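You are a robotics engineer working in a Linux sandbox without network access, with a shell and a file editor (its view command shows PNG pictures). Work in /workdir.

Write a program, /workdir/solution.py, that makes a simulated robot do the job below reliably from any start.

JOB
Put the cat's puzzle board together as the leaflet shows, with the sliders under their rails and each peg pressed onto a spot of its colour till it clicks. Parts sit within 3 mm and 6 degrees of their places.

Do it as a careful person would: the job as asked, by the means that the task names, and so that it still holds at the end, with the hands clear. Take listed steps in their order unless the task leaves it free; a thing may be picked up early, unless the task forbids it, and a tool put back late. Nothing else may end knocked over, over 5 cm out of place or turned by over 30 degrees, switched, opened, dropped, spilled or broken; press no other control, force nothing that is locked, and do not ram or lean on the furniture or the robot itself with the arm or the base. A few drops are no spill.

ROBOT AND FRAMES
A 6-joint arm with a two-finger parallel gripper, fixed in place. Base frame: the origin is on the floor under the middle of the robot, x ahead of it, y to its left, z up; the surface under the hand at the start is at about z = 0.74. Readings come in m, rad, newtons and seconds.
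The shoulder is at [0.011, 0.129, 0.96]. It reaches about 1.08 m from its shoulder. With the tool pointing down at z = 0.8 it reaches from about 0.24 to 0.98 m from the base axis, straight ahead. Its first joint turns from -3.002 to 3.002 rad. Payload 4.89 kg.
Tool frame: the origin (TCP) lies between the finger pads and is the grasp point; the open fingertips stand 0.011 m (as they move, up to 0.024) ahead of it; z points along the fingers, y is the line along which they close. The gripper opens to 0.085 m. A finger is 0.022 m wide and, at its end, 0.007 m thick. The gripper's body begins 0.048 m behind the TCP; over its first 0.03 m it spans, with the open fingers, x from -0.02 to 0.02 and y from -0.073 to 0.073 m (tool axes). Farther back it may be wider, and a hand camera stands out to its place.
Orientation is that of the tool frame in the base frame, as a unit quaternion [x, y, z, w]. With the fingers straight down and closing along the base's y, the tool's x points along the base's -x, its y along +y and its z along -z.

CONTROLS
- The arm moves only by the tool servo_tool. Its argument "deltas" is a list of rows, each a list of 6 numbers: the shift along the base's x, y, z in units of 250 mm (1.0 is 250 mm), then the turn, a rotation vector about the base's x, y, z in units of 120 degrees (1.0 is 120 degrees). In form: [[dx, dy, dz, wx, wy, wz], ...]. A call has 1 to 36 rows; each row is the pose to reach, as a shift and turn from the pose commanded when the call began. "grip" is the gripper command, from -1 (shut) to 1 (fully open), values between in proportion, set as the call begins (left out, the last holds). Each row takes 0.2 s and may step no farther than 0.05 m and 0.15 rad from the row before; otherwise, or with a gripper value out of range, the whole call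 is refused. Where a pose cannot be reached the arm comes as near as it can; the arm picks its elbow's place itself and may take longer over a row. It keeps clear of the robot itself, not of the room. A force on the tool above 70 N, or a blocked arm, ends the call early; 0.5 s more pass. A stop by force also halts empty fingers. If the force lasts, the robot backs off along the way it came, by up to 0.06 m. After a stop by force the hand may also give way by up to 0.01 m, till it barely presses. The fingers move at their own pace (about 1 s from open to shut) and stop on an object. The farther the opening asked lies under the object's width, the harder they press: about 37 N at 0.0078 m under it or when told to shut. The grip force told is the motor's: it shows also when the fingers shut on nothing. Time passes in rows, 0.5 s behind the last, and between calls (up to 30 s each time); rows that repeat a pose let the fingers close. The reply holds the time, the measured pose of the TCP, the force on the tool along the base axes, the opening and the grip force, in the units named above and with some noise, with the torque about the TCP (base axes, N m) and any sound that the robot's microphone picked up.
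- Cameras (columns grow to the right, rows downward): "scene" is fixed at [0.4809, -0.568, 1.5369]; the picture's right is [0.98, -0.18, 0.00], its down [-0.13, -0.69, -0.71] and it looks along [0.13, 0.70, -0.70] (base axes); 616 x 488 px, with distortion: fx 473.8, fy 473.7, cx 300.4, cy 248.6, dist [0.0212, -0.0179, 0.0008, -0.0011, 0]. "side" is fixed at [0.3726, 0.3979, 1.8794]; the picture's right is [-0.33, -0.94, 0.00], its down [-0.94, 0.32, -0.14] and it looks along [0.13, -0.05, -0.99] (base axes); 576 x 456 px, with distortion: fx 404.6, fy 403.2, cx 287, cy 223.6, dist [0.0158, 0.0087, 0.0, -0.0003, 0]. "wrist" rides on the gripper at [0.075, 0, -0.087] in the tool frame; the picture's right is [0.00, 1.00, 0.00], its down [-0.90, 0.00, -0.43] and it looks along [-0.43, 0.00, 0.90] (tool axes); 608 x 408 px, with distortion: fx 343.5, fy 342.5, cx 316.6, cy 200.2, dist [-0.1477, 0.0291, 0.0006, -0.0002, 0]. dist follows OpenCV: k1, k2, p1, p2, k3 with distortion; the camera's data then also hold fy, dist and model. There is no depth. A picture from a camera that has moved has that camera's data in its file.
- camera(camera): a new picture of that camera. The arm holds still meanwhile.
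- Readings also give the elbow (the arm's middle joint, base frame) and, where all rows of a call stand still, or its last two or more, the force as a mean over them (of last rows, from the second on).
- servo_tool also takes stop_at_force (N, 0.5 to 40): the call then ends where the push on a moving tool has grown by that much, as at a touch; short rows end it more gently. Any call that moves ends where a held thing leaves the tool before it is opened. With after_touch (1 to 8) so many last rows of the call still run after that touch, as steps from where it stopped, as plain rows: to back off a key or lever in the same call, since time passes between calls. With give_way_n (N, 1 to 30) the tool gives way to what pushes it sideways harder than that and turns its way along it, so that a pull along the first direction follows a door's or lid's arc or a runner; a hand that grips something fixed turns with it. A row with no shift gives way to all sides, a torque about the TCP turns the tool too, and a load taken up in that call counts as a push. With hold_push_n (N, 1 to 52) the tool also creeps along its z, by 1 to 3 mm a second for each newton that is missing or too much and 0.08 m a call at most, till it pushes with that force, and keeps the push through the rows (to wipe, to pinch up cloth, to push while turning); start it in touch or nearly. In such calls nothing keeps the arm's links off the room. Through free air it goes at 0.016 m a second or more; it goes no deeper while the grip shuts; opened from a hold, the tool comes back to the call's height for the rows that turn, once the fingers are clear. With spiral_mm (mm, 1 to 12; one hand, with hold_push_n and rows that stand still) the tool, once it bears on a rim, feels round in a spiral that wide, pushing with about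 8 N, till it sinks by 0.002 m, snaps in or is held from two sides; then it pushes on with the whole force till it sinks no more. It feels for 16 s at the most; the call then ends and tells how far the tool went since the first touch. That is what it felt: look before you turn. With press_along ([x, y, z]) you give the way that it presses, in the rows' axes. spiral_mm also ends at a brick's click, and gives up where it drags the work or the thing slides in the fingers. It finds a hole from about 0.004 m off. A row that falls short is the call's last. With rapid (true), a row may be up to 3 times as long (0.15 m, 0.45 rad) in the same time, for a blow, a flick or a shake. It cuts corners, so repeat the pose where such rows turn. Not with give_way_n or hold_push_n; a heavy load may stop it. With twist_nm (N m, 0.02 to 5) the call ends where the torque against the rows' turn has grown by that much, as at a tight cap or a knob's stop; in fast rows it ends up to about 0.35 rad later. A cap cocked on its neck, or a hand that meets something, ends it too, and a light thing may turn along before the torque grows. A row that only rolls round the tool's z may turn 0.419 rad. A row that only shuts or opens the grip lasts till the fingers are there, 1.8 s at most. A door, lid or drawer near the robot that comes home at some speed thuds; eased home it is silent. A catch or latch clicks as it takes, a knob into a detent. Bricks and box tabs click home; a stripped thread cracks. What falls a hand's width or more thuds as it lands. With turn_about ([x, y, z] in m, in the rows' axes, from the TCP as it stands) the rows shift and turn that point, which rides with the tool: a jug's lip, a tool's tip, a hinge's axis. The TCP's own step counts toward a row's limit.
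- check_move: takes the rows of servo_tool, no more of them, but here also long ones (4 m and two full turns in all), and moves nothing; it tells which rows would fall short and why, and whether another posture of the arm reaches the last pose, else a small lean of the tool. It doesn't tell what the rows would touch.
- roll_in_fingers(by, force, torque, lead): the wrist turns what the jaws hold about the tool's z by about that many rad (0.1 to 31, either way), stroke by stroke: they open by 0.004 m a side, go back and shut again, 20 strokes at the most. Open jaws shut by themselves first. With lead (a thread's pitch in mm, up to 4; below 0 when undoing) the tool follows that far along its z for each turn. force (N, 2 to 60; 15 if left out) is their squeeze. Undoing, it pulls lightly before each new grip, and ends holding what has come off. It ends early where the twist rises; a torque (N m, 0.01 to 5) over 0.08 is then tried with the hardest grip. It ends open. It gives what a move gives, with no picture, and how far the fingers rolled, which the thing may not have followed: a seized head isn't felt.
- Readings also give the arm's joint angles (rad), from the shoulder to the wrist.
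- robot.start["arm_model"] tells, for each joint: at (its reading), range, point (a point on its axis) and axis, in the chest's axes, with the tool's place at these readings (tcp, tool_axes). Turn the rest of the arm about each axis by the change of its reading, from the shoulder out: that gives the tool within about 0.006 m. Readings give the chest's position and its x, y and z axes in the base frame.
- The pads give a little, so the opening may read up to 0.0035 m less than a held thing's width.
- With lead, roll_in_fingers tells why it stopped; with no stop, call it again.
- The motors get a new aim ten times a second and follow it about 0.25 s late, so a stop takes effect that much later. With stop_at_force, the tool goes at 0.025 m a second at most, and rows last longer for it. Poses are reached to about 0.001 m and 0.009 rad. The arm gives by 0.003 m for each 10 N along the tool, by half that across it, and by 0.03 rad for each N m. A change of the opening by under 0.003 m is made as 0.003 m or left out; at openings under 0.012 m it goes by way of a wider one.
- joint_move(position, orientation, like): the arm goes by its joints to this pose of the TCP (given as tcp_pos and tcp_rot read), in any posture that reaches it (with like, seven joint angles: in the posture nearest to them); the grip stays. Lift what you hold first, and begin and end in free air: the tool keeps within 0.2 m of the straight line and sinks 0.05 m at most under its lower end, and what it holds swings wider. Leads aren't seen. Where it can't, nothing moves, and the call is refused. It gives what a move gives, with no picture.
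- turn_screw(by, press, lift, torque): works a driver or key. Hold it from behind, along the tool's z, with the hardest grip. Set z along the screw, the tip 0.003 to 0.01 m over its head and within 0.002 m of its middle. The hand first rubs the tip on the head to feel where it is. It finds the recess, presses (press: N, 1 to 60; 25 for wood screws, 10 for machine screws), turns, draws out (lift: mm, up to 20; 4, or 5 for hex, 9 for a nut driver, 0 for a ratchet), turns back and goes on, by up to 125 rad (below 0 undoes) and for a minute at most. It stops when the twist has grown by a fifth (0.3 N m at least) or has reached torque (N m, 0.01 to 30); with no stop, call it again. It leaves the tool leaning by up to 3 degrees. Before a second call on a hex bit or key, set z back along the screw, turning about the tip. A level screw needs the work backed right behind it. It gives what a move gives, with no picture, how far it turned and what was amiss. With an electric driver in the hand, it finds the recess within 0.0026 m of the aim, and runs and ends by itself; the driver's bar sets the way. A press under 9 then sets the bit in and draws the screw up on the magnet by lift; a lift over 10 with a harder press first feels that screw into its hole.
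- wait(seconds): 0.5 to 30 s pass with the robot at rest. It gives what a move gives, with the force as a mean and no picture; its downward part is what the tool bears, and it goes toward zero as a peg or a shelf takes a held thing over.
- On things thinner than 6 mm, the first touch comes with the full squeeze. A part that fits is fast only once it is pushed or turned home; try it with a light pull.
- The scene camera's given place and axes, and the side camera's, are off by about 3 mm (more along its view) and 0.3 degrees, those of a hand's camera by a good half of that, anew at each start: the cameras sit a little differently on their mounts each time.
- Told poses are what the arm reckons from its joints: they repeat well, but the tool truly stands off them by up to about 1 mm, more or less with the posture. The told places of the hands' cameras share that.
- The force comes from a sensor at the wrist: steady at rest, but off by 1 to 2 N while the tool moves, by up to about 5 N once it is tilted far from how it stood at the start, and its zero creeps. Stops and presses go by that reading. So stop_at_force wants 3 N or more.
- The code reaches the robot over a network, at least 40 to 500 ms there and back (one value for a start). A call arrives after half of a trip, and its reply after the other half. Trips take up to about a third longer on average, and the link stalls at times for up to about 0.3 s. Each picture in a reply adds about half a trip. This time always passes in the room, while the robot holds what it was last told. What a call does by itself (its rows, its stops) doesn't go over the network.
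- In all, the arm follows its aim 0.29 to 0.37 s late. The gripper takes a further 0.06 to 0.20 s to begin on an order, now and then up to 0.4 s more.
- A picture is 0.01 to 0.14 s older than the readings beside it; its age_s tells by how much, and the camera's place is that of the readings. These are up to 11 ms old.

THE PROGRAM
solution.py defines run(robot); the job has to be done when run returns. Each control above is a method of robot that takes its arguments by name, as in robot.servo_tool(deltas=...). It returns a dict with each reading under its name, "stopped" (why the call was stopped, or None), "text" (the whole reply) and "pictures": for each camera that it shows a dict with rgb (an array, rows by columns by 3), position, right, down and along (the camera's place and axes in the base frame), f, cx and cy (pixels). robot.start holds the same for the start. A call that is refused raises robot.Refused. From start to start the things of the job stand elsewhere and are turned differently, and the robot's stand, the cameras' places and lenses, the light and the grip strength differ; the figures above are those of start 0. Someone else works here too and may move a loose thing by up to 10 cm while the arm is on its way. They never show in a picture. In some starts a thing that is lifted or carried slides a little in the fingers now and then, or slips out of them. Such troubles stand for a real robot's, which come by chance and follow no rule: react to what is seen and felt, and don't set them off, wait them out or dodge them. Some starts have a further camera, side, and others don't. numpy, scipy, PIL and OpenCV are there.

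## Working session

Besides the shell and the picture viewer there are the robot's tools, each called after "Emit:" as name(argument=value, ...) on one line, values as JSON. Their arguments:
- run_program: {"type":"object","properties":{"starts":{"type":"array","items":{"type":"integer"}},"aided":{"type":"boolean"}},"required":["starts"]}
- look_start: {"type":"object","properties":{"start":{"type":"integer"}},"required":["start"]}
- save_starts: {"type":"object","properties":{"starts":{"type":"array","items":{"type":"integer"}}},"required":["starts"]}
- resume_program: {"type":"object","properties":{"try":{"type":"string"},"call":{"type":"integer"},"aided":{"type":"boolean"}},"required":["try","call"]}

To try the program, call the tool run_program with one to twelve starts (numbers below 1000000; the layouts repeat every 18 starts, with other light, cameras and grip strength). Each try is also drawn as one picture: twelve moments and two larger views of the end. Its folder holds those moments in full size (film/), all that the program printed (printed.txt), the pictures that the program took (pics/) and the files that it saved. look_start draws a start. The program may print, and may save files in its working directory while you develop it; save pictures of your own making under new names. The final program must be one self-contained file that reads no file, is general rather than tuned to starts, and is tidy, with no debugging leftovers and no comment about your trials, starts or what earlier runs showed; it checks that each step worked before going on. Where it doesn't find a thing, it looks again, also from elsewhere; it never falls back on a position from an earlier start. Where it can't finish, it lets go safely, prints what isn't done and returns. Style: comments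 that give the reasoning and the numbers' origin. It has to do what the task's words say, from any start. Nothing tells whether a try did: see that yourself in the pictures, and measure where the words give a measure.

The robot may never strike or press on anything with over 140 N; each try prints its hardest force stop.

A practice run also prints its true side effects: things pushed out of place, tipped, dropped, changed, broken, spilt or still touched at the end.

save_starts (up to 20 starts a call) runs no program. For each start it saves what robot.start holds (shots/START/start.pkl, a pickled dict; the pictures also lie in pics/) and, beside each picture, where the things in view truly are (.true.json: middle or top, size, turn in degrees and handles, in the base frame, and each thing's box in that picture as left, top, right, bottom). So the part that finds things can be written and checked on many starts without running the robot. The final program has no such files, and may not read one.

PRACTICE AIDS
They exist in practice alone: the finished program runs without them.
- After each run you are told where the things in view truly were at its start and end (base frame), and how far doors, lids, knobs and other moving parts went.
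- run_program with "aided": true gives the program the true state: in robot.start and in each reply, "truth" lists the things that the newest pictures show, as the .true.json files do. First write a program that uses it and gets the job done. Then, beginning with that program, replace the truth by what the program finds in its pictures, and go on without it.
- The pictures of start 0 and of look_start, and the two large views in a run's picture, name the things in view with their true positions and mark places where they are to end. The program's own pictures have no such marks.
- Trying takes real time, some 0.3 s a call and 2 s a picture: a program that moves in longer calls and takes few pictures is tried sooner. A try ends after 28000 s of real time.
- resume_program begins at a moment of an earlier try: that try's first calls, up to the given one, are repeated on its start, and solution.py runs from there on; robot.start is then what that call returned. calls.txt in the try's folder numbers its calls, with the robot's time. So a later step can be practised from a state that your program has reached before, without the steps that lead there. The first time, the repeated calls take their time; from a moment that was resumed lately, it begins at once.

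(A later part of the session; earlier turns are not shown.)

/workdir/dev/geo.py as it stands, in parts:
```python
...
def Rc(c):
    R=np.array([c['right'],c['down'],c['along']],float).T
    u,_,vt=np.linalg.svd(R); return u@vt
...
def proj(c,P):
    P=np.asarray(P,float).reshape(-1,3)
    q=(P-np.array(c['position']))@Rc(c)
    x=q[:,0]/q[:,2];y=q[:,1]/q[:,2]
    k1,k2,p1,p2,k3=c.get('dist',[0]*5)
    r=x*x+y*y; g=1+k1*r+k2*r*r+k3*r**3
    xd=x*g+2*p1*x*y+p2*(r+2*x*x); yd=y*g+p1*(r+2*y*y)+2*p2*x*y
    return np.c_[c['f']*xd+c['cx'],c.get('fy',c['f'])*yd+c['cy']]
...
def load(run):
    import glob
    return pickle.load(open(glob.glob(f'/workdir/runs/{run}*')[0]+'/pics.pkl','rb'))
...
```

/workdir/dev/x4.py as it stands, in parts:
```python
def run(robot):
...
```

Emit:
run_program(starts=[2,4,5,6,7,9,10,12,13,14,16,17], aided=true)

```text
start 2: the program ran to its end; ended at 42 s after 26 calls; force stops 0; side effects: none; picture: runs/006_start2/film.png
truly, at the start (base frame, m): puzzle board middle [0.82, 0.061, 0.758], turned -91.0 degrees; red slider middle [0.777, -0.257, 0.753], turned 59.0 degrees; yellow slider middle [0.699, -0.19, 0.753], turned -97.0 degrees; blue slider middle [0.703, -0.464, 0.753], turned 59.0 degrees; stop pin middle [0.93, -0.216, 0.761], turned -120.0 degrees; notched upright middle [0.647, 0.291, 0.782], turned -87.0 degrees; notched upright middle [0.938, 0.304, 0.782], turned -64.0 degrees; notched upright middle [1.023, 0.248, 0.782], turned 118.0 degrees; green treat drum middle [0.841, 0.344, 0.759], turned 30.0 degrees; purple treat drum middle [0.645, 0.056, 0.759], turned -119.0 degrees; treat cup middle [0.903, 0.446, 0.758], turned -178.0 degrees; cup cover middle [0.8, -0.161, 0.755], turned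 -128.0 degrees; treat cup middle [0.672, 0.437, 0.758], turned 175.0 degrees; cup cover middle [0.871, -0.512, 0.755], turned 176.0 degrees; tall orange peg middle [0.995, -0.057, 0.75], turned -51.0 degrees; short teal peg middle [0.657, -0.288, 0.75], turned -125.0 degrees
truly, at the end (base frame, m): puzzle board middle [0.82, 0.061, 0.758], turned -91.0 degrees; red slider middle [0.777, -0.257, 0.753], turned 59.0 degrees; yellow slider middle [0.699, -0.19, 0.753], turned -97.0 degrees; blue slider middle [0.703, -0.464, 0.753], turned 59.0 degrees; stop pin middle [0.93, -0.216, 0.761], turned -120.0 degrees; notched upright middle [0.647, 0.291, 0.782], turned -87.0 degrees; notched upright middle [0.938, 0.304, 0.782], turned -64.0 degrees; notched upright middle [1.023, 0.248, 0.782], turned 118.0 degrees; green treat drum middle [0.841, 0.344, 0.759], turned 30.0 degrees; purple treat drum middle [0.645, 0.056, 0.759], turned -119.0 degrees; treat cup middle [0.903, 0.446, 0.758], turned -178.0 degrees; cup cover middle [0.8, -0.161, 0.755], turned -128.0 degrees; treat cup middle [0.672, 0.437, 0.758], turned 175.0 degrees; cup cover middle [0.871, -0.512, 0.755], turned 176.0 degrees; tall orange peg middle [0.995, -0.057, 0.75], turned -51.0 degrees; short teal peg middle [0.657, -0.288, 0.75], turned -125.0 degrees

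start 4: the program ran to its end; ended at 54 s after 26 calls; force stops 0; side effects: none; picture: runs/006_start4/film.png
truly, at the start (base frame, m): puzzle board middle [0.687, -0.153, 0.758], turned -173.0 degrees; red slider middle [0.722, -0.556, 0.753], turned 112.0 degrees; yellow slider middle [0.59, -0.572, 0.753], turned 167.0 degrees; blue slider middle [0.687, -0.429, 0.753], turned -69.0 degrees; stop pin middle [0.576, -0.307, 0.761], turned 130.0 degrees; notched upright middle [0.569, 0.138, 0.782], turned 151.0 degrees; notched upright middle [0.487, -0.026, 0.782], turned -18.0 degrees; notched upright middle [0.822, 0.193, 0.782], turned -29.0 degrees; green treat drum middle [0.864, 0.069, 0.759], turned 9.0 degrees; purple treat drum middle [0.716, 0.047, 0.759], turned -4.0 degrees; treat cup middle [0.585, 0.046, 0.758], turned -94.0 degrees; cup cover middle [0.503, -0.375, 0.755], turned -82.0 degrees; treat cup middle [0.619, 0.208, 0.758], turned -72.0 degrees; cup cover middle [0.651, -0.343, 0.755], turned -124.0 degrees; tall orange peg middle [0.576, -0.506, 0.75], turned -14.0 degrees; short teal peg middle [0.891, -0.509, 0.75], turned 122.0 degrees
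truly, at the end (base frame, m): puzzle board middle [0.687, -0.153, 0.758], turned -173.0 degrees; red slider middle [0.722, -0.556, 0.753], turned 112.0 degrees; yellow slider middle [0.59, -0.572, 0.753], turned 167.0 degrees; blue slider middle [0.687, -0.429, 0.753], turned -69.0 degrees; stop pin middle [0.576, -0.307, 0.761], turned 130.0 degrees; notched upright middle [0.569, 0.138, 0.782], turned 151.0 degrees; notched upright middle [0.487, -0.026, 0.782], turned -18.0 degrees; notched upright middle [0.822, 0.193, 0.782], turned -29.0 degrees; green treat drum middle [0.864, 0.069, 0.759], turned 9.0 degrees; purple treat drum middle [0.716, 0.047, 0.759], turned -4.0 degrees; treat cup middle [0.585, 0.046, 0.758], turned -94.0 degrees; cup cover middle [0.503, -0.375, 0.755], turned -82.0 degrees; treat cup middle [0.619, 0.208, 0.758], turned -72.0 degrees; cup cover middle [0.651, -0.343, 0.755], turned -124.0 degrees; tall orange peg middle [0.576, -0.506, 0.75], turned -14.0 degrees; short teal peg middle [0.891, -0.509, 0.75], turned 122.0 degrees

start 5: the program ran to its end; ended at 40 s after 26 calls; force stops 0; side effects: none; picture: runs/006_start5/film.png
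truly, at the start (base frame, m): puzzle board middle [0.824, 0.171, 0.758], turned -94.0 degrees; red slider middle [0.911, -0.336, 0.753], turned -116.0 degrees; yellow slider middle [0.677, -0.057, 0.753], turned -18.0 degrees; blue slider middle [0.811, -0.241, 0.753], turned -102.0 degrees; stop pin middle [0.634, 0.209, 0.761], turned 89.0 degrees; notched upright middle [0.913, 0.569, 0.782], turned 122.0 degrees; notched upright middle [0.78, 0.441, 0.782], turned -124.0 degrees; notched upright middle [0.735, 0.524, 0.782], turned -155.0 degrees; green treat drum middle [0.702, 0.604, 0.759], turned 32.0 degrees; purple treat drum middle [0.988, 0.471, 0.759], turned -120.0 degrees; treat cup middle [0.643, 0.363, 0.758], turned -87.0 degrees; cup cover middle [0.66, 0.139, 0.755], turned 151.0 degrees; treat cup middle [0.713, 0.45, 0.758], turned -20.0 degrees; cup cover middle [1.002, -0.128, 0.755], turned -76.0 degrees; tall orange peg middle [0.994, 0.117, 0.75], turned -49.0 degrees; short teal peg middle [0.826, -0.343, 0.75], turned 88.0 degrees
truly, at the end (base frame, m): puzzle board middle [0.824, 0.171, 0.758], turned -94.0 degrees; red slider middle [0.911, -0.336, 0.753], turned -116.0 degrees; yellow slider middle [0.677, -0.057, 0.753], turned -18.0 degrees; blue slider middle [0.811, -0.241, 0.753], turned -102.0 degrees; stop pin middle [0.634, 0.209, 0.761], turned 89.0 degrees; notched upright middle [0.913, 0.569, 0.782], turned 122.0 degrees; notched upright middle [0.78, 0.441, 0.782], turned -124.0 degrees; notched upright middle [0.735, 0.524, 0.782], turned -155.0 degrees; green treat drum middle [0.702, 0.604, 0.759], turned 32.0 degrees; purple treat drum middle [0.988, 0.471, 0.759], turned -120.0 degrees; treat cup middle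 [0.643, 0.363, 0.758], turned -87.0 degrees; cup cover middle [0.66, 0.139, 0.755], turned 151.0 degrees; treat cup middle [0.713, 0.45, 0.758], turned -20.0 degrees; cup cover middle [1.002, -0.128, 0.755], turned -76.0 degrees; tall orange peg middle [0.994, 0.117, 0.75], turned -49.0 degrees; short teal peg middle [0.826, -0.343, 0.75], turned 88.0 degrees

start 6: the program ran to its end; ended at 44 s after 26 calls; force stops 0; side effects: none; picture: runs/006_start6/film.png
truly, at the start (base frame, m): puzzle board middle [0.74, 0.05, 0.758], turned -90.0 degrees; red slider middle [0.594, -0.448, 0.753], turned -37.0 degrees; yellow slider middle [0.565, -0.152, 0.753], turned 79.0 degrees; blue slider middle [0.699, -0.392, 0.753], turned -145.0 degrees; stop pin middle [0.664, -0.152, 0.761], turned 146.0 degrees; notched upright middle [0.595, 0.131, 0.782], turned -63.0 degrees; notched upright middle [0.584, 0.372, 0.782], turned 79.0 degrees; notched upright middle [0.675, 0.463, 0.782], turned 68.0 degrees; green treat drum middle [0.762, 0.511, 0.759], turned -89.0 degrees; purple treat drum middle [0.559, -0.011, 0.759], turned 35.0 degrees; treat cup middle [0.566, 0.262, 0.758], turned -167.0 degrees; cup cover middle [0.619, -0.31, 0.755], turned -30.0 degrees; treat cup middle [0.697, 0.3, 0.758], turned -20.0 degrees; cup cover middle [1.045, -0.236, 0.755], turned 149.0 degrees; tall orange peg middle [0.748, -0.278, 0.75], turned -4.0 degrees; short teal peg middle [0.523, -0.218, 0.75], turned 95.0 degrees
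truly, at the end (base frame, m): puzzle board middle [0.74, 0.05, 0.758], turned -90.0 degrees; red slider middle [0.594, -0.448, 0.753], turned -37.0 degrees; yellow slider middle [0.565, -0.152, 0.753], turned 79.0 degrees; blue slider middle [0.699, -0.392, 0.753], turned -145.0 degrees; stop pin middle [0.664, -0.152, 0.761], turned 146.0 degrees; notched upright middle [0.595, 0.131, 0.782], turned -63.0 degrees; notched upright middle [0.584, 0.372, 0.782], turned 79.0 degrees; notched upright middle [0.675, 0.463, 0.782], turned 68.0 degrees; green treat drum middle [0.762, 0.511, 0.759], turned -89.0 degrees; purple treat drum middle [0.559, -0.011, 0.759], turned 35.0 degrees; treat cup middle [0.566, 0.262, 0.758], turned -167.0 degrees; cup cover middle [0.619, -0.31, 0.755], turned -30.0 degrees; treat cup middle [0.697, 0.3, 0.758], turned -20.0 degrees; cup cover middle [1.045, -0.236, 0.755], turned 149.0 degrees; tall orange peg middle [0.748, -0.278, 0.75], turned -4.0 degrees; short teal peg middle [0.523, -0.218, 0.75], turned 95.0 degrees

start 7: the program ran to its end; ended at 38 s after 26 calls; force stops 0; side effects: none; picture: runs/006_start7/film.png
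truly, at the start (base frame, m): puzzle board middle [0.853, 0.006, 0.758], turned -89.0 degrees; red slider middle [0.648, -0.333, 0.753], turned 13.0 degrees; yellow slider middle [0.647, -0.246, 0.753], turned -139.0 degrees; blue slider middle [0.731, -0.268, 0.753], turned 162.0 degrees; stop pin middle [0.691, 0.042, 0.761], turned -69.0 degrees; notched upright middle [0.821, 0.351, 0.782], turned 165.0 degrees; notched upright middle [0.79, 0.477, 0.782], turned -129.0 degrees; notched upright middle [0.941, 0.373, 0.782], turned -50.0 degrees; green treat drum middle [0.742, 0.24, 0.759], turned -74.0 degrees; purple treat drum middle [0.962, 0.284, 0.759], turned -87.0 degrees; treat cup middle [0.657, 0.331, 0.758], turned -144.0 degrees; cup cover middle [0.825, -0.235, 0.755], turned 33.0 degrees; treat cup middle [0.707, 0.435, 0.758], turned -88.0 degrees; cup cover middle [0.691, -0.108, 0.755], turned -46.0 degrees; tall orange peg middle [0.943, -0.304, 0.75], turned 4.0 degrees; short teal peg middle [0.743, -0.343, 0.75], turned 117.0 degrees
truly, at the end (base frame, m): puzzle board middle [0.853, 0.006, 0.758], turned -89.0 degrees; red slider middle [0.648, -0.333, 0.753], turned 13.0 degrees; yellow slider middle [0.647, -0.246, 0.753], turned -139.0 degrees; blue slider middle [0.731, -0.268, 0.753], turned 162.0 degrees; stop pin middle [0.691, 0.042, 0.761], turned -69.0 degrees; notched upright middle [0.821, 0.351, 0.782], turned 165.0 degrees; notched upright middle [0.79, 0.477, 0.782], turned -129.0 degrees; notched upright middle [0.941, 0.373, 0.782], turned -50.0 degrees; green treat drum middle [0.742, 0.24, 0.759], turned -74.0 degrees; purple treat drum middle [0.962, 0.284, 0.759], turned -87.0 degrees; treat cup middle [0.657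, 0.331, 0.758], turned -144.0 degrees; cup cover middle [0.825, -0.235, 0.755], turned 33.0 degrees; treat cup middle [0.707, 0.435, 0.758], turned -88.0 degrees; cup cover middle [0.691, -0.108, 0.755], turned -46.0 degrees; tall orange peg middle [0.943, -0.304, 0.75], turned 4.0 degrees; short teal peg middle [0.743, -0.343, 0.75], turned 117.0 degrees

start 9: the program ran to its end; ended at 37 s after 26 calls; force stops 0; side effects: none; picture: runs/006_start9/film.png
truly, at the start (base frame, m): puzzle board middle [0.838, 0.084, 0.758], turned -89.0 degrees; red slider middle [1.044, -0.3, 0.753], turned 95.0 degrees; yellow slider middle [0.764, -0.404, 0.753], turned 171.0 degrees; blue slider middle [0.975, -0.371, 0.753], turned -18.0 degrees; stop pin middle [0.637, 0.163, 0.761], turned -179.0 degrees; notched upright middle [0.766, 0.322, 0.782], turned 30.0 degrees; notched upright middle [0.974, 0.092, 0.782], turned 178.0 degrees; notched upright middle [0.972, 0.281, 0.782], turned -54.0 degrees; green treat drum middle [0.668, 0.384, 0.759], turned 107.0 degrees; purple treat drum middle [0.694, 0.544, 0.759], turned -35.0 degrees; treat cup middle [0.949, 0.346, 0.758], turned 79.0 degrees; cup cover middle [0.835, -0.238, 0.755], turned -121.0 degrees; treat cup middle [0.669, 0.221, 0.758], turned 151.0 degrees; cup cover middle [0.655, 0.087, 0.755], turned -116.0 degrees; tall orange peg middle [0.746, -0.319, 0.75], turned 76.0 degrees; short teal peg middle [0.779, -0.156, 0.75], turned 50.0 degrees
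truly, at the end (base frame, m): puzzle board middle [0.838, 0.084, 0.758], turned -89.0 degrees; red slider middle [1.044, -0.3, 0.753], turned 95.0 degrees; yellow slider middle [0.764, -0.404, 0.753], turned 171.0 degrees; blue slider middle [0.975, -0.371, 0.753], turned -18.0 degrees; stop pin middle [0.637, 0.163, 0.761], turned -179.0 degrees; notched upright middle [0.766, 0.322, 0.782], turned 30.0 degrees; notched upright middle [0.974, 0.092, 0.782], turned 178.0 degrees; notched upright middle [0.972, 0.281, 0.782], turned -54.0 degrees; green treat drum middle [0.668, 0.384, 0.759], turned 107.0 degrees; purple treat drum middle [0.694, 0.544, 0.759], turned -35.0 degrees; treat cup middle [0.949, 0.346, 0.758], turned 79.0 degrees; cup cover middle [0.835, -0.238, 0.755], turned -121.0 degrees; treat cup middle [0.669, 0.221, 0.758], turned 151.0 degrees; cup cover middle [0.655, 0.087, 0.755], turned -116.0 degrees; tall orange peg middle [0.746, -0.319, 0.75], turned 76.0 degrees; short teal peg middle [0.779, -0.156, 0.75], turned 50.0 degrees

start 10: the program ran to its end; ended at 42 s after 26 calls; force stops 0; side effects: none; picture: runs/006_start10/film.png
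truly, at the start (base frame, m): puzzle board middle [0.79, 0.0, 0.758], turned -90.0 degrees; red slider middle [0.833, -0.507, 0.753], turned -101.0 degrees; yellow slider middle [0.615, -0.212, 0.753], turned -72.0 degrees; blue slider middle [1.039, -0.406, 0.753], turned -120.0 degrees; stop pin middle [0.819, -0.201, 0.761], turned -172.0 degrees; notched upright middle [0.581, 0.077, 0.782], turned -59.0 degrees; notched upright middle [0.868, 0.221, 0.782], turned -129.0 degrees; notched upright middle [0.804, 0.301, 0.782], turned -36.0 degrees; green treat drum middle [0.988, 0.317, 0.759], turned 35.0 degrees; purple treat drum middle [0.725, 0.226, 0.759], turned -20.0 degrees; treat cup middle [0.62, 0.163, 0.758], turned -177.0 degrees; cup cover middle [0.879, -0.319, 0.755], turned 15.0 degrees; treat cup middle [0.625, 0.347, 0.758], turned -27.0 degrees; cup cover middle [0.716, -0.238, 0.755], turned -89.0 degrees; tall orange peg middle [0.931, -0.127, 0.75], turned -86.0 degrees; short teal peg middle [0.605, -0.125, 0.75], turned -124.0 degrees
truly, at the end (base frame, m): puzzle board middle [0.79, 0.0, 0.758], turned -90.0 degrees; red slider middle [0.833, -0.507, 0.753], turned -101.0 degrees; yellow slider middle [0.615, -0.212, 0.753], turned -72.0 degrees; blue slider middle [1.039, -0.406, 0.753], turned -120.0 degrees; stop pin middle [0.819, -0.201, 0.761], turned -172.0 degrees; notched upright middle [0.581, 0.077, 0.782], turned -59.0 degrees; notched upright middle [0.868, 0.221, 0.782], turned -129.0 degrees; notched upright middle [0.804, 0.301, 0.782], turned -36.0 degrees; green treat drum middle [0.988, 0.317, 0.759], turned 35.0 degrees; purple treat drum middle [0.725, 0.226, 0.759], turned -20.0 degrees; treat cup middle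 [0.62, 0.163, 0.758], turned -177.0 degrees; cup cover middle [0.879, -0.319, 0.755], turned 15.0 degrees; treat cup middle [0.625, 0.347, 0.758], turned -27.0 degrees; cup cover middle [0.716, -0.238, 0.755], turned -89.0 degrees; tall orange peg middle [0.931, -0.127, 0.75], turned -86.0 degrees; short teal peg middle [0.605, -0.125, 0.75], turned -124.0 degrees

start 12: the program ran to its end; ended at 39 s after 26 calls; force stops 0; side effects: none; picture: runs/006_start12/film.png
truly, at the start (base frame, m): puzzle board middle [0.761, -0.063, 0.758], turned -95.0 degrees; red slider middle [0.843, -0.514, 0.753], turned 121.0 degrees; yellow slider middle [0.576, -0.025, 0.753], turned 60.0 degrees; blue slider middle [0.725, -0.534, 0.753], turned -93.0 degrees; stop pin middle [0.929, 0.024, 0.761], turned 139.0 degrees; notched upright middle [0.752, 0.313, 0.782], turned 24.0 degrees; notched upright middle [0.641, 0.264, 0.782], turned -173.0 degrees; notched upright middle [0.594, 0.375, 0.782], turned -173.0 degrees; green treat drum middle [0.699, 0.164, 0.759], turned -89.0 degrees; purple treat drum middle [0.96, 0.298, 0.759], turned 82.0 degrees; treat cup middle [0.77, 0.231, 0.758], turned -24.0 degrees; cup cover middle [0.689, -0.305, 0.755], turned -28.0 degrees; treat cup middle [0.941, 0.172, 0.758], turned -28.0 degrees; cup cover middle [0.595, -0.419, 0.755], turned 136.0 degrees; tall orange peg middle [0.999, -0.062, 0.75], turned 102.0 degrees; short teal peg middle [0.928, -0.124, 0.75], turned 0.0 degrees
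truly, at the end (base frame, m): puzzle board middle [0.761, -0.063, 0.758], turned -95.0 degrees; red slider middle [0.843, -0.514, 0.753], turned 121.0 degrees; yellow slider middle [0.576, -0.025, 0.753], turned 60.0 degrees; blue slider middle [0.725, -0.534, 0.753], turned -93.0 degrees; stop pin middle [0.929, 0.024, 0.761], turned 139.0 degrees; notched upright middle [0.752, 0.313, 0.782], turned 24.0 degrees; notched upright middle [0.641, 0.264, 0.782], turned -173.0 degrees; notched upright middle [0.594, 0.375, 0.782], turned -173.0 degrees; green treat drum middle [0.699, 0.164, 0.759], turned -89.0 degrees; purple treat drum middle [0.96, 0.298, 0.759], turned 82.0 degrees; treat cup middle [0.77, 0.231, 0.758], turned -24.0 degrees; cup cover middle [0.689, -0.305, 0.755], turned -28.0 degrees; treat cup middle [0.941, 0.172, 0.758], turned -28.0 degrees; cup cover middle [0.595, -0.419, 0.755], turned 136.0 degrees; tall orange peg middle [0.999, -0.062, 0.75], turned 102.0 degrees; short teal peg middle [0.928, -0.124, 0.75], turned 0.0 degrees

start 13: the program ran to its end; ended at 50 s after 26 calls; force stops 0; side effects: none; picture: runs/006_start13/film.png
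truly, at the start (base frame, m): puzzle board middle [0.724, -0.052, 0.758], turned 84.0 degrees; red slider middle [0.699, -0.288, 0.753], turned 8.0 degrees; yellow slider middle [0.604, -0.316, 0.753], turned -105.0 degrees; blue slider middle [0.742, -0.523, 0.753], turned 107.0 degrees; stop pin middle [0.651, 0.168, 0.761], turned -85.0 degrees; notched upright middle [0.82, 0.159, 0.782], turned 150.0 degrees; notched upright middle [0.81, 0.312, 0.782], turned 116.0 degrees; notched upright middle [0.641, 0.236, 0.782], turned 139.0 degrees; green treat drum middle [0.706, 0.311, 0.759], turned -81.0 degrees; purple treat drum middle [0.937, 0.347, 0.759], turned 17.0 degrees; treat cup middle [0.784, 0.24, 0.758], turned 65.0 degrees; cup cover middle [1.053, -0.366, 0.755], turned 179.0 degrees; treat cup middle [0.722, 0.427, 0.758], turned -111.0 degrees; cup cover middle [0.912, -0.488, 0.755], turned -129.0 degrees; tall orange peg middle [0.677, -0.407, 0.75], turned 95.0 degrees; short teal peg middle [0.867, -0.302, 0.75], turned 149.0 degrees
truly, at the end (base frame, m): puzzle board middle [0.724, -0.052, 0.758], turned 84.0 degrees; red slider middle [0.699, -0.288, 0.753], turned 8.0 degrees; yellow slider middle [0.604, -0.316, 0.753], turned -105.0 degrees; blue slider middle [0.742, -0.523, 0.753], turned 107.0 degrees; stop pin middle [0.651, 0.168, 0.761], turned -85.0 degrees; notched upright middle [0.82, 0.159, 0.782], turned 150.0 degrees; notched upright middle [0.81, 0.312, 0.782], turned 116.0 degrees; notched upright middle [0.641, 0.236, 0.782], turned 139.0 degrees; green treat drum middle [0.706, 0.311, 0.759], turned -81.0 degrees; purple treat drum middle [0.937, 0.347, 0.759], turned 17.0 degrees; treat cup middle [0.784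, 0.24, 0.758], turned 65.0 degrees; cup cover middle [1.053, -0.366, 0.755], turned 179.0 degrees; treat cup middle [0.722, 0.427, 0.758], turned -111.0 degrees; cup cover middle [0.912, -0.488, 0.755], turned -129.0 degrees; tall orange peg middle [0.677, -0.407, 0.75], turned 95.0 degrees; short teal peg middle [0.867, -0.302, 0.75], turned 149.0 degrees

start 14: the program ran to its end; ended at 46 s after 26 calls; force stops 0; side effects: none; picture: runs/006_start14/film.png
truly, at the start (base frame, m): puzzle board middle [0.841, 0.075, 0.758], turned -91.0 degrees; red slider middle [0.932, -0.367, 0.753], turned -16.0 degrees; yellow slider middle [0.677, -0.308, 0.753], turned -133.0 degrees; blue slider middle [0.674, -0.398, 0.753], turned 52.0 degrees; stop pin middle [0.821, -0.131, 0.761], turned 81.0 degrees; notched upright middle [1.013, 0.344, 0.782], turned -78.0 degrees; notched upright middle [0.653, 0.267, 0.782], turned 115.0 degrees; notched upright middle [0.783, 0.352, 0.782], turned -96.0 degrees; green treat drum middle [0.753, 0.524, 0.759], turned 154.0 degrees; purple treat drum middle [0.67, -0.07, 0.759], turned -154.0 degrees; treat cup middle [0.685, 0.119, 0.758], turned 58.0 degrees; cup cover middle [0.888, -0.153, 0.755], turned 10.0 degrees; treat cup middle [0.683, 0.392, 0.758], turned 62.0 degrees; cup cover middle [0.772, -0.267, 0.755], turned 18.0 degrees; tall orange peg middle [0.983, -0.034, 0.75], turned 125.0 degrees; short teal peg middle [1.099, -0.216, 0.75], turned 21.0 degrees
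truly, at the end (base frame, m): puzzle board middle [0.841, 0.075, 0.758], turned -91.0 degrees; red slider middle [0.932, -0.367, 0.753], turned -16.0 degrees; yellow slider middle [0.677, -0.308, 0.753], turned -133.0 degrees; blue slider middle [0.674, -0.398, 0.753], turned 52.0 degrees; stop pin middle [0.821, -0.131, 0.761], turned 81.0 degrees; notched upright middle [1.013, 0.344, 0.782], turned -78.0 degrees; notched upright middle [0.653, 0.267, 0.782], turned 115.0 degrees; notched upright middle [0.783, 0.352, 0.782], turned -96.0 degrees; green treat drum middle [0.753, 0.524, 0.759], turned 154.0 degrees; purple treat drum middle [0.67, -0.07, 0.759], turned -154.0 degrees; treat cup middle [0.685, 0.119, 0.758], turned 58.0 degrees; cup cover middle [0.888, -0.153, 0.755], turned 10.0 degrees; treat cup middle [0.683, 0.392, 0.758], turned 62.0 degrees; cup cover middle [0.772, -0.267, 0.755], turned 18.0 degrees; tall orange peg middle [0.983, -0.034, 0.75], turned 125.0 degrees; short teal peg middle [1.099, -0.216, 0.75], turned 21.0 degrees

start 16: the program ran to its end; ended at 36 s after 26 calls; force stops 0; side effects: none; picture: runs/006_start16/film.png
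truly, at the start (base frame, m): puzzle board middle [0.766, 0.045, 0.758], turned 1.0 degrees; red slider middle [0.655, -0.271, 0.753], turned -162.0 degrees; yellow slider middle [0.673, -0.441, 0.753], turned -68.0 degrees; blue slider middle [0.845, -0.413, 0.753], turned 127.0 degrees; stop pin middle [0.868, -0.341, 0.761], turned 70.0 degrees; notched upright middle [0.889, 0.415, 0.782], turned -27.0 degrees; notched upright middle [0.859, 0.255, 0.782], turned 92.0 degrees; notched upright middle [0.655, 0.379, 0.782], turned 105.0 degrees; green treat drum middle [0.793, 0.4, 0.759], turned -10.0 degrees; purple treat drum middle [0.746, 0.212, 0.759], turned -26.0 degrees; treat cup middle [0.632, 0.24, 0.758], turned 26.0 degrees; cup cover middle [1.013, -0.302, 0.755], turned 150.0 degrees; treat cup middle [0.767, 0.297, 0.758], turned 169.0 degrees; cup cover middle [0.739, -0.241, 0.755], turned -101.0 degrees; tall orange peg middle [0.689, -0.15, 0.75], turned -30.0 degrees; short teal peg middle [0.917, -0.326, 0.75], turned 61.0 degrees
truly, at the end (base frame, m): puzzle board middle [0.766, 0.045, 0.758], turned 1.0 degrees; red slider middle [0.655, -0.271, 0.753], turned -162.0 degrees; yellow slider middle [0.673, -0.441, 0.753], turned -68.0 degrees; blue slider middle [0.845, -0.413, 0.753], turned 127.0 degrees; stop pin middle [0.868, -0.341, 0.761], turned 70.0 degrees; notched upright middle [0.889, 0.415, 0.782], turned -27.0 degrees; notched upright middle [0.859, 0.255, 0.782], turned 92.0 degrees; notched upright middle [0.655, 0.379, 0.782], turned 105.0 degrees; green treat drum middle [0.793, 0.4, 0.759], turned -10.0 degrees; purple treat drum middle [0.746, 0.212, 0.759], turned -26.0 degrees; treat cup middle [0.632, 0.24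, 0.758], turned 26.0 degrees; cup cover middle [1.013, -0.302, 0.755], turned 150.0 degrees; treat cup middle [0.767, 0.297, 0.758], turned 169.0 degrees; cup cover middle [0.739, -0.241, 0.755], turned -101.0 degrees; tall orange peg middle [0.689, -0.15, 0.75], turned -30.0 degrees; short teal peg middle [0.917, -0.326, 0.75], turned 61.0 degrees

start 17: the program ran to its end; ended at 40 s after 26 calls; force stops 0; side effects: none; picture: runs/006_start17/film.png
truly, at the start (base frame, m): puzzle board middle [0.672, 0.011, 0.758], turned -100.0 degrees; red slider middle [0.572, -0.602, 0.753], turned -9.0 degrees; yellow slider middle [0.481, -0.232, 0.753], turned 71.0 degrees; blue slider middle [0.827, -0.325, 0.753], turned 94.0 degrees; stop pin middle [0.743, -0.351, 0.761], turned 134.0 degrees; notched upright middle [0.614, 0.228, 0.782], turned 100.0 degrees; notched upright middle [0.676, 0.351, 0.782], turned -57.0 degrees; notched upright middle [0.897, 0.373, 0.782], turned 5.0 degrees; green treat drum middle [0.89, 0.156, 0.759], turned 45.0 degrees; purple treat drum middle [0.494, 0.11, 0.759], turned 113.0 degrees; treat cup middle [0.551, 0.338, 0.758], turned -81.0 degrees; cup cover middle [0.708, -0.269, 0.755], turned -127.0 degrees; treat cup middle [0.545, 0.247, 0.758], turned -97.0 degrees; cup cover middle [0.644, -0.444, 0.755], turned 104.0 degrees; tall orange peg middle [0.624, -0.24, 0.75], turned -30.0 degrees; short teal peg middle [0.831, -0.429, 0.75], turned -167.0 degrees
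truly, at the end (base frame, m): puzzle board middle [0.672, 0.011, 0.758], turned -100.0 degrees; red slider middle [0.572, -0.602, 0.753], turned -9.0 degrees; yellow slider middle [0.481, -0.232, 0.753], turned 71.0 degrees; blue slider middle [0.827, -0.325, 0.753], turned 94.0 degrees; stop pin middle [0.743, -0.351, 0.761], turned 134.0 degrees; notched upright middle [0.614, 0.228, 0.782], turned 100.0 degrees; notched upright middle [0.676, 0.351, 0.782], turned -57.0 degrees; notched upright middle [0.897, 0.373, 0.782], turned 5.0 degrees; green treat drum middle [0.89, 0.156, 0.759], turned 45.0 degrees; purple treat drum middle [0.494, 0.11, 0.759], turned 113.0 degrees; treat cup middle [0.551, 0.338, 0.758], turned -81.0 degrees; cup cover middle [0.708, -0.269, 0.755], turned -127.0 degrees; treat cup middle [0.545, 0.247, 0.758], turned -97.0 degrees; cup cover middle [0.644, -0.444, 0.755], turned 104.0 degrees; tall orange peg middle [0.624, -0.24, 0.75], turned -30.0 degrees; short teal peg middle [0.831, -0.429, 0.75], turned -167.0 degrees
```

```bash
ls /workdir/runs
```

```text
002_start0
003_start0
004_start0
005_start0
006_start10
006_start12
006_start13
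006_start14
006_start16
006_start17
006_start2
006_start4
006_start5
006_start6
006_start7
006_start9
```

```bash
cd /workdir
cd dev; cat > fitboard.py <<'E'
from geo import *
from scipy.optimize import least_squares
from scipy.spatial.transform import Rotation as Rot
from scipy.ndimage import map_coordinates, gaussian_filter
np.set_printoptions(precision=2,suppress=True,linewidth=200)
par=dict(top=20,L=160,W=100,sx0=-129,sp=82,sy=64,sw=7.5,sl=23,wx=118,wy0=61,wy1=-3,wr=23.5,px=46,py=-65,pr=9.5,gx0=-137,gp=37,gy=1,gr=10)
def feats(p):
    P=[];N=[]
    def line(a,b,n,k):
        for t in (np.arange(k)+.5)/k: P.append(np.array(a)*(1-t)+np.array(b)*t);N.append(n)
    def rect(cx,cy,w,l,kw,kl,s):
        line((cx-w*.7,cy+l),(cx+w*.7,cy+l),(0,s),kw);line((cx-w*.7,cy-l),(cx+w*.7,cy-l),(0,-s),kw)
        line((cx+w,cy-l*.9),(cx+w,cy+l*.9),(s,0),kl);line((cx-w,cy-l*.9),(cx-w,cy+l*.9),(-s,0),kl)
    def circ(cx,cy,r,k):
        for a in np.arange(k)*2*np.pi/k: P.append((cx+r*np.cos(a),cy+r*np.sin(a)));N.append((-np.cos(a),-np.sin(a)))
    L,W=p['L'],p['W']
    line((-155,W),(155,W),(0,1),30);line((L,-95),(L,95),(1,0),20);line((-L,-25),(-L,95),(-1,0),12);line((70,-W),(155,-W),(0,-1),9)
    for i in range(3): rect(p['sx0']+i*p['sp'],p['sy'],p['sw'],p['sl'],3,8,-1)
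    circ(p['wx'],p['wy0'],p['wr'],24);circ(p['wx'],p['wy1'],p['wr'],24);circ(p['px'],p['py'],p['pr'],12)
    for i in range(6): circ(p['gx0']+i*p['gp'],p['gy'],p['gr'],12)
    P=np.array(P);return np.c_[P,np.full(len(P),p['top'])]/1000,np.c_[N,np.zeros(len(P))]
def cam(c,e):
    R=Rc(c);d=dict(c);R2=R@Rot.from_rotvec(e[3:]).as_matrix()
    d['position']=c['position']+R@e[:3];d['right'],d['down'],d['along']=R2.T;return d
def world(P,b): return P@Rot.from_rotvec([0,0,b[2]]).as_matrix().T+[b[0],b[1],0.74]
def measure(c,uv,n,L):
    t=np.arange(-L,L+.01,.25);q=uv[:,None]+n[:,None]*t[None,:,None];tan=np.c_[-n[:,1],n[:,0]]
    v=sum(map_coordinates(c['g'],[q[...,1]+k*tan[:,1:2],q[...,0]+k*tan[:,:1]],order=1,mode='nearest') for k in(-1,0,1))/3
    g=v[:,:-4]-v[:,4:];tt=t[2:-2];i=np.clip(g.argmax(1),3,len(tt)-4);r=np.arange(len(i))
    a,b,cc=g[r,i-3],g[r,i],g[r,i+3];o=tt[i]+.75*np.clip(.5*(a-cc)/(a-2*b+cc-1e-9),-1,1)
    ok=(b>10)&(b>=a)&(b>=cc)&(uv[:,0]>8)&(uv[:,0]<600)&(uv[:,1]>8)&(uv[:,1]<400)&((uv[:,1]<245)|(abs(uv[:,0]-316)<105))
    return uv+n*o[:,None],ok
sets=[[load('004')[i] for i in (0,1,2,3,4,6,7)]+[load('005')[i] for i in (23,24,25)]]
B0=[[0.756,0.275,np.radians(95)]]
for s in (2,4,6,12,13,16,17):
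    P=load(f'006_start{s}'+('' ));
    import pickle; P=pickle.load(open(f'/workdir/runs/006_start{s}/pics.pkl','rb'))
    t=[t for t in P[0]['truth'] if t['name']=='puzzle board'][0]
    sets.append([c for c in P if c['tag']=='board']+[P[4],P[7]]);B0.append([*t['centre'][:2],np.radians(t['yaw'])])
for S in sets:
    for c in S: c['g']=gaussian_filter(c['rgb'].mean(2),0.6)
keys=list(par);x=np.r_[list(par.values()),np.ravel([np.r_[b,np.zeros(6)] for b in B0])*1000]
def un(x): return dict(zip(keys,x)),x[len(keys):].reshape(-1,9)/1000
for L in (9,6,3,3):
    p,E=un(x);P,N=feats(p);M=[]
    for S,e in zip(sets,E):
        for c in S:
            d=cam(c,e[3:]);uv=proj(d,world(P,e));n=proj(d,world(P+N*1e-3,e))-uv
            T=np.c_[-N[:,1],N[:,0],N[:,2]];t=proj(d,world(P+T*1e-3,e))-uv;t/=np.linalg.norm(t,axis=1)[:,None];n-=t*(n*t).sum(1)[:,None];n/=np.linalg.norm(n,axis=1)[:,None]
            M.append((*measure(c,uv,n,L),n))
    def res(x):
        p,E=un(x);P,N=feats(p);r=[];k=0
        for S,e in zip(sets,E):
            for c in S:
                m,ok,n=M[k];k+=1;r.append(((proj(cam(c,e[3:]),world(P[ok],e))-m[ok])*n[ok]).sum(1))
            r.append(e[3:6]/0.002*.3);r.append(e[6:]/0.003*.3)
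        return np.concatenate(r)
    o=least_squares(res,x,loss='cauchy',f_scale=0.5 if L<5 else 2,max_nfev=12);x=o.x;print(L,np.median(abs(o.fun)),len(o.fun))
p,E=un(x);print({k:round(float(v),2) for k,v in p.items()})
for e,b in zip(E,B0): print((e[:3]-b)*1000,e[3:]*1000)
pickle.dump((p,E),open('board.pkl','wb'))
E
time python3 fitboard.py
```

```text
9 0.2123397551795856 10111
6 0.1935794100814317 10009
3 0.15713765427951426 9920
3 0.15876810666206617 9923
{'top': 23.78, 'L': 160.1, 'W': 100.22, 'sx0': -127.89, 'sp': 81.99, 'sy': 64.09, 'sw': 7.12, 'sl': 22.19, 'wx': 118.01, 'wy0': 62.01, 'wy1': -1.96, 'wr': 23.58, 'px': 48.03, 'py': -63.93, 'pr': 9.17, 'gx0': -135.06, 'gp': 37.04, 'gy': 2.08, 'gr': 8.75}
[ 1.08 -0.82  0.64] [-0.7   0.42  0.95  1.6   6.01 -2.67]
[-0.39  0.24 -0.45] [ 0.17 -0.27 -2.92 -1.15  1.23 -3.68]
[ 0.65 -0.43  0.78] [-1.06  2.19  0.88  0.34  2.81 -4.04]
[ 0.44 -1.29  0.2 ] [ 0.3  -0.61  1.49 -1.84 -1.9   1.68]
[-1.35 -0.27  1.75] [-0.75  0.16  1.15  0.07  2.46 -0.37]
[0.79 0.53 3.2 ] [-0.73  1.47  0.94 -1.32  2.43  5.83]
[-1.07 -0.53  6.55] [ 0.74  1.86 -0.9  -0.95  2.1   4.39]
[0.53 0.97 4.27] [ 0.6  -0.33 -2.8   1.62  3.02 -2.07]
real	0m17.587s
user	0m21.501s
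sys	0m0.326s
```

```bash
cd /workdir/dev; cat > rect.py <<'E'
from geo import *
from scipy.spatial.transform import Rotation as Rot
def cam(c,e):
    R=Rc(c);d=dict(c);R2=R@Rot.from_rotvec(e[3:]).as_matrix()
    d['position']=c['position']+R@e[:3];d['right'],d['down'],d['along']=R2.T;return d
p,E=pickle.load(open('board.pkl','rb'));e=E[0]
def world(P,b=e): return np.asarray(P)/1000@Rot.from_rotvec([0,0,b[2]]).as_matrix().T+[b[0],b[1],0.74]
def rect(c,o,u,v,ur,vr,s=8,step=10):
    c=cam(c,e[3:]);us=np.arange(ur[0],ur[1],1/s);vs=np.arange(vr[1],vr[0],-1/s);U,V=np.meshgrid(us,vs)
    P=np.array(o)+U.reshape(-1,1)*np.array(u)+V.reshape(-1,1)*np.array(v)
    uv=proj(c,world(P)).astype(np.float32).reshape(*U.shape,2)
    im=cv2.remap(c['rgb'][:,:,::-1].copy(),uv[...,0],uv[...,1],cv2.INTER_CUBIC)
    im=(255*(im/255.)**0.6).astype(np.uint8)
    for a in np.arange(np.ceil(ur[0]/step)*step,ur[1],step):
        k=int((a-ur[0])*s);im[::4,k]=(255,255,0);cv2.putText(im,str(int(a)),(k+2,12),0,.4,(0,0,255),1)
    for a in np.arange(np.ceil(vr[0]/step)*step,vr[1],step):
        k=min(int((vr[1]-a)*s),len(im)-1);im[k,::4]=(255,255,0);cv2.putText(im,str(int(a)),(2,k-2),0,.4,(0,0,255),1)
    return im
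if __name__=='__main__':
    A=load('004');B=load('005')
    a=rect(A[4],(0,0,35),(1,0,0),(0,1,0),(15,70),(-100,-28),7)
    b=rect(A[3],(0,0,35),(1,0,0),(0,1,0),(-165,-110),(-100,-28),7)
    c=rect(B[23],(58,0,0),(0,1,0),(0,0,1),(-100,-28),(18,42),10,5)
    d=rect(B[24],(0,2,0),(1,0,0),(0,0,1),(-70,2),(16,42),10,5)
    r=np.vstack([c,d]);r=np.vstack([r,np.zeros((4,720,3),np.uint8)])
    cv2.imwrite('v/p.png',np.hstack([b,a,r]))
E
python3 rect.py
```

```text
(no output)
```

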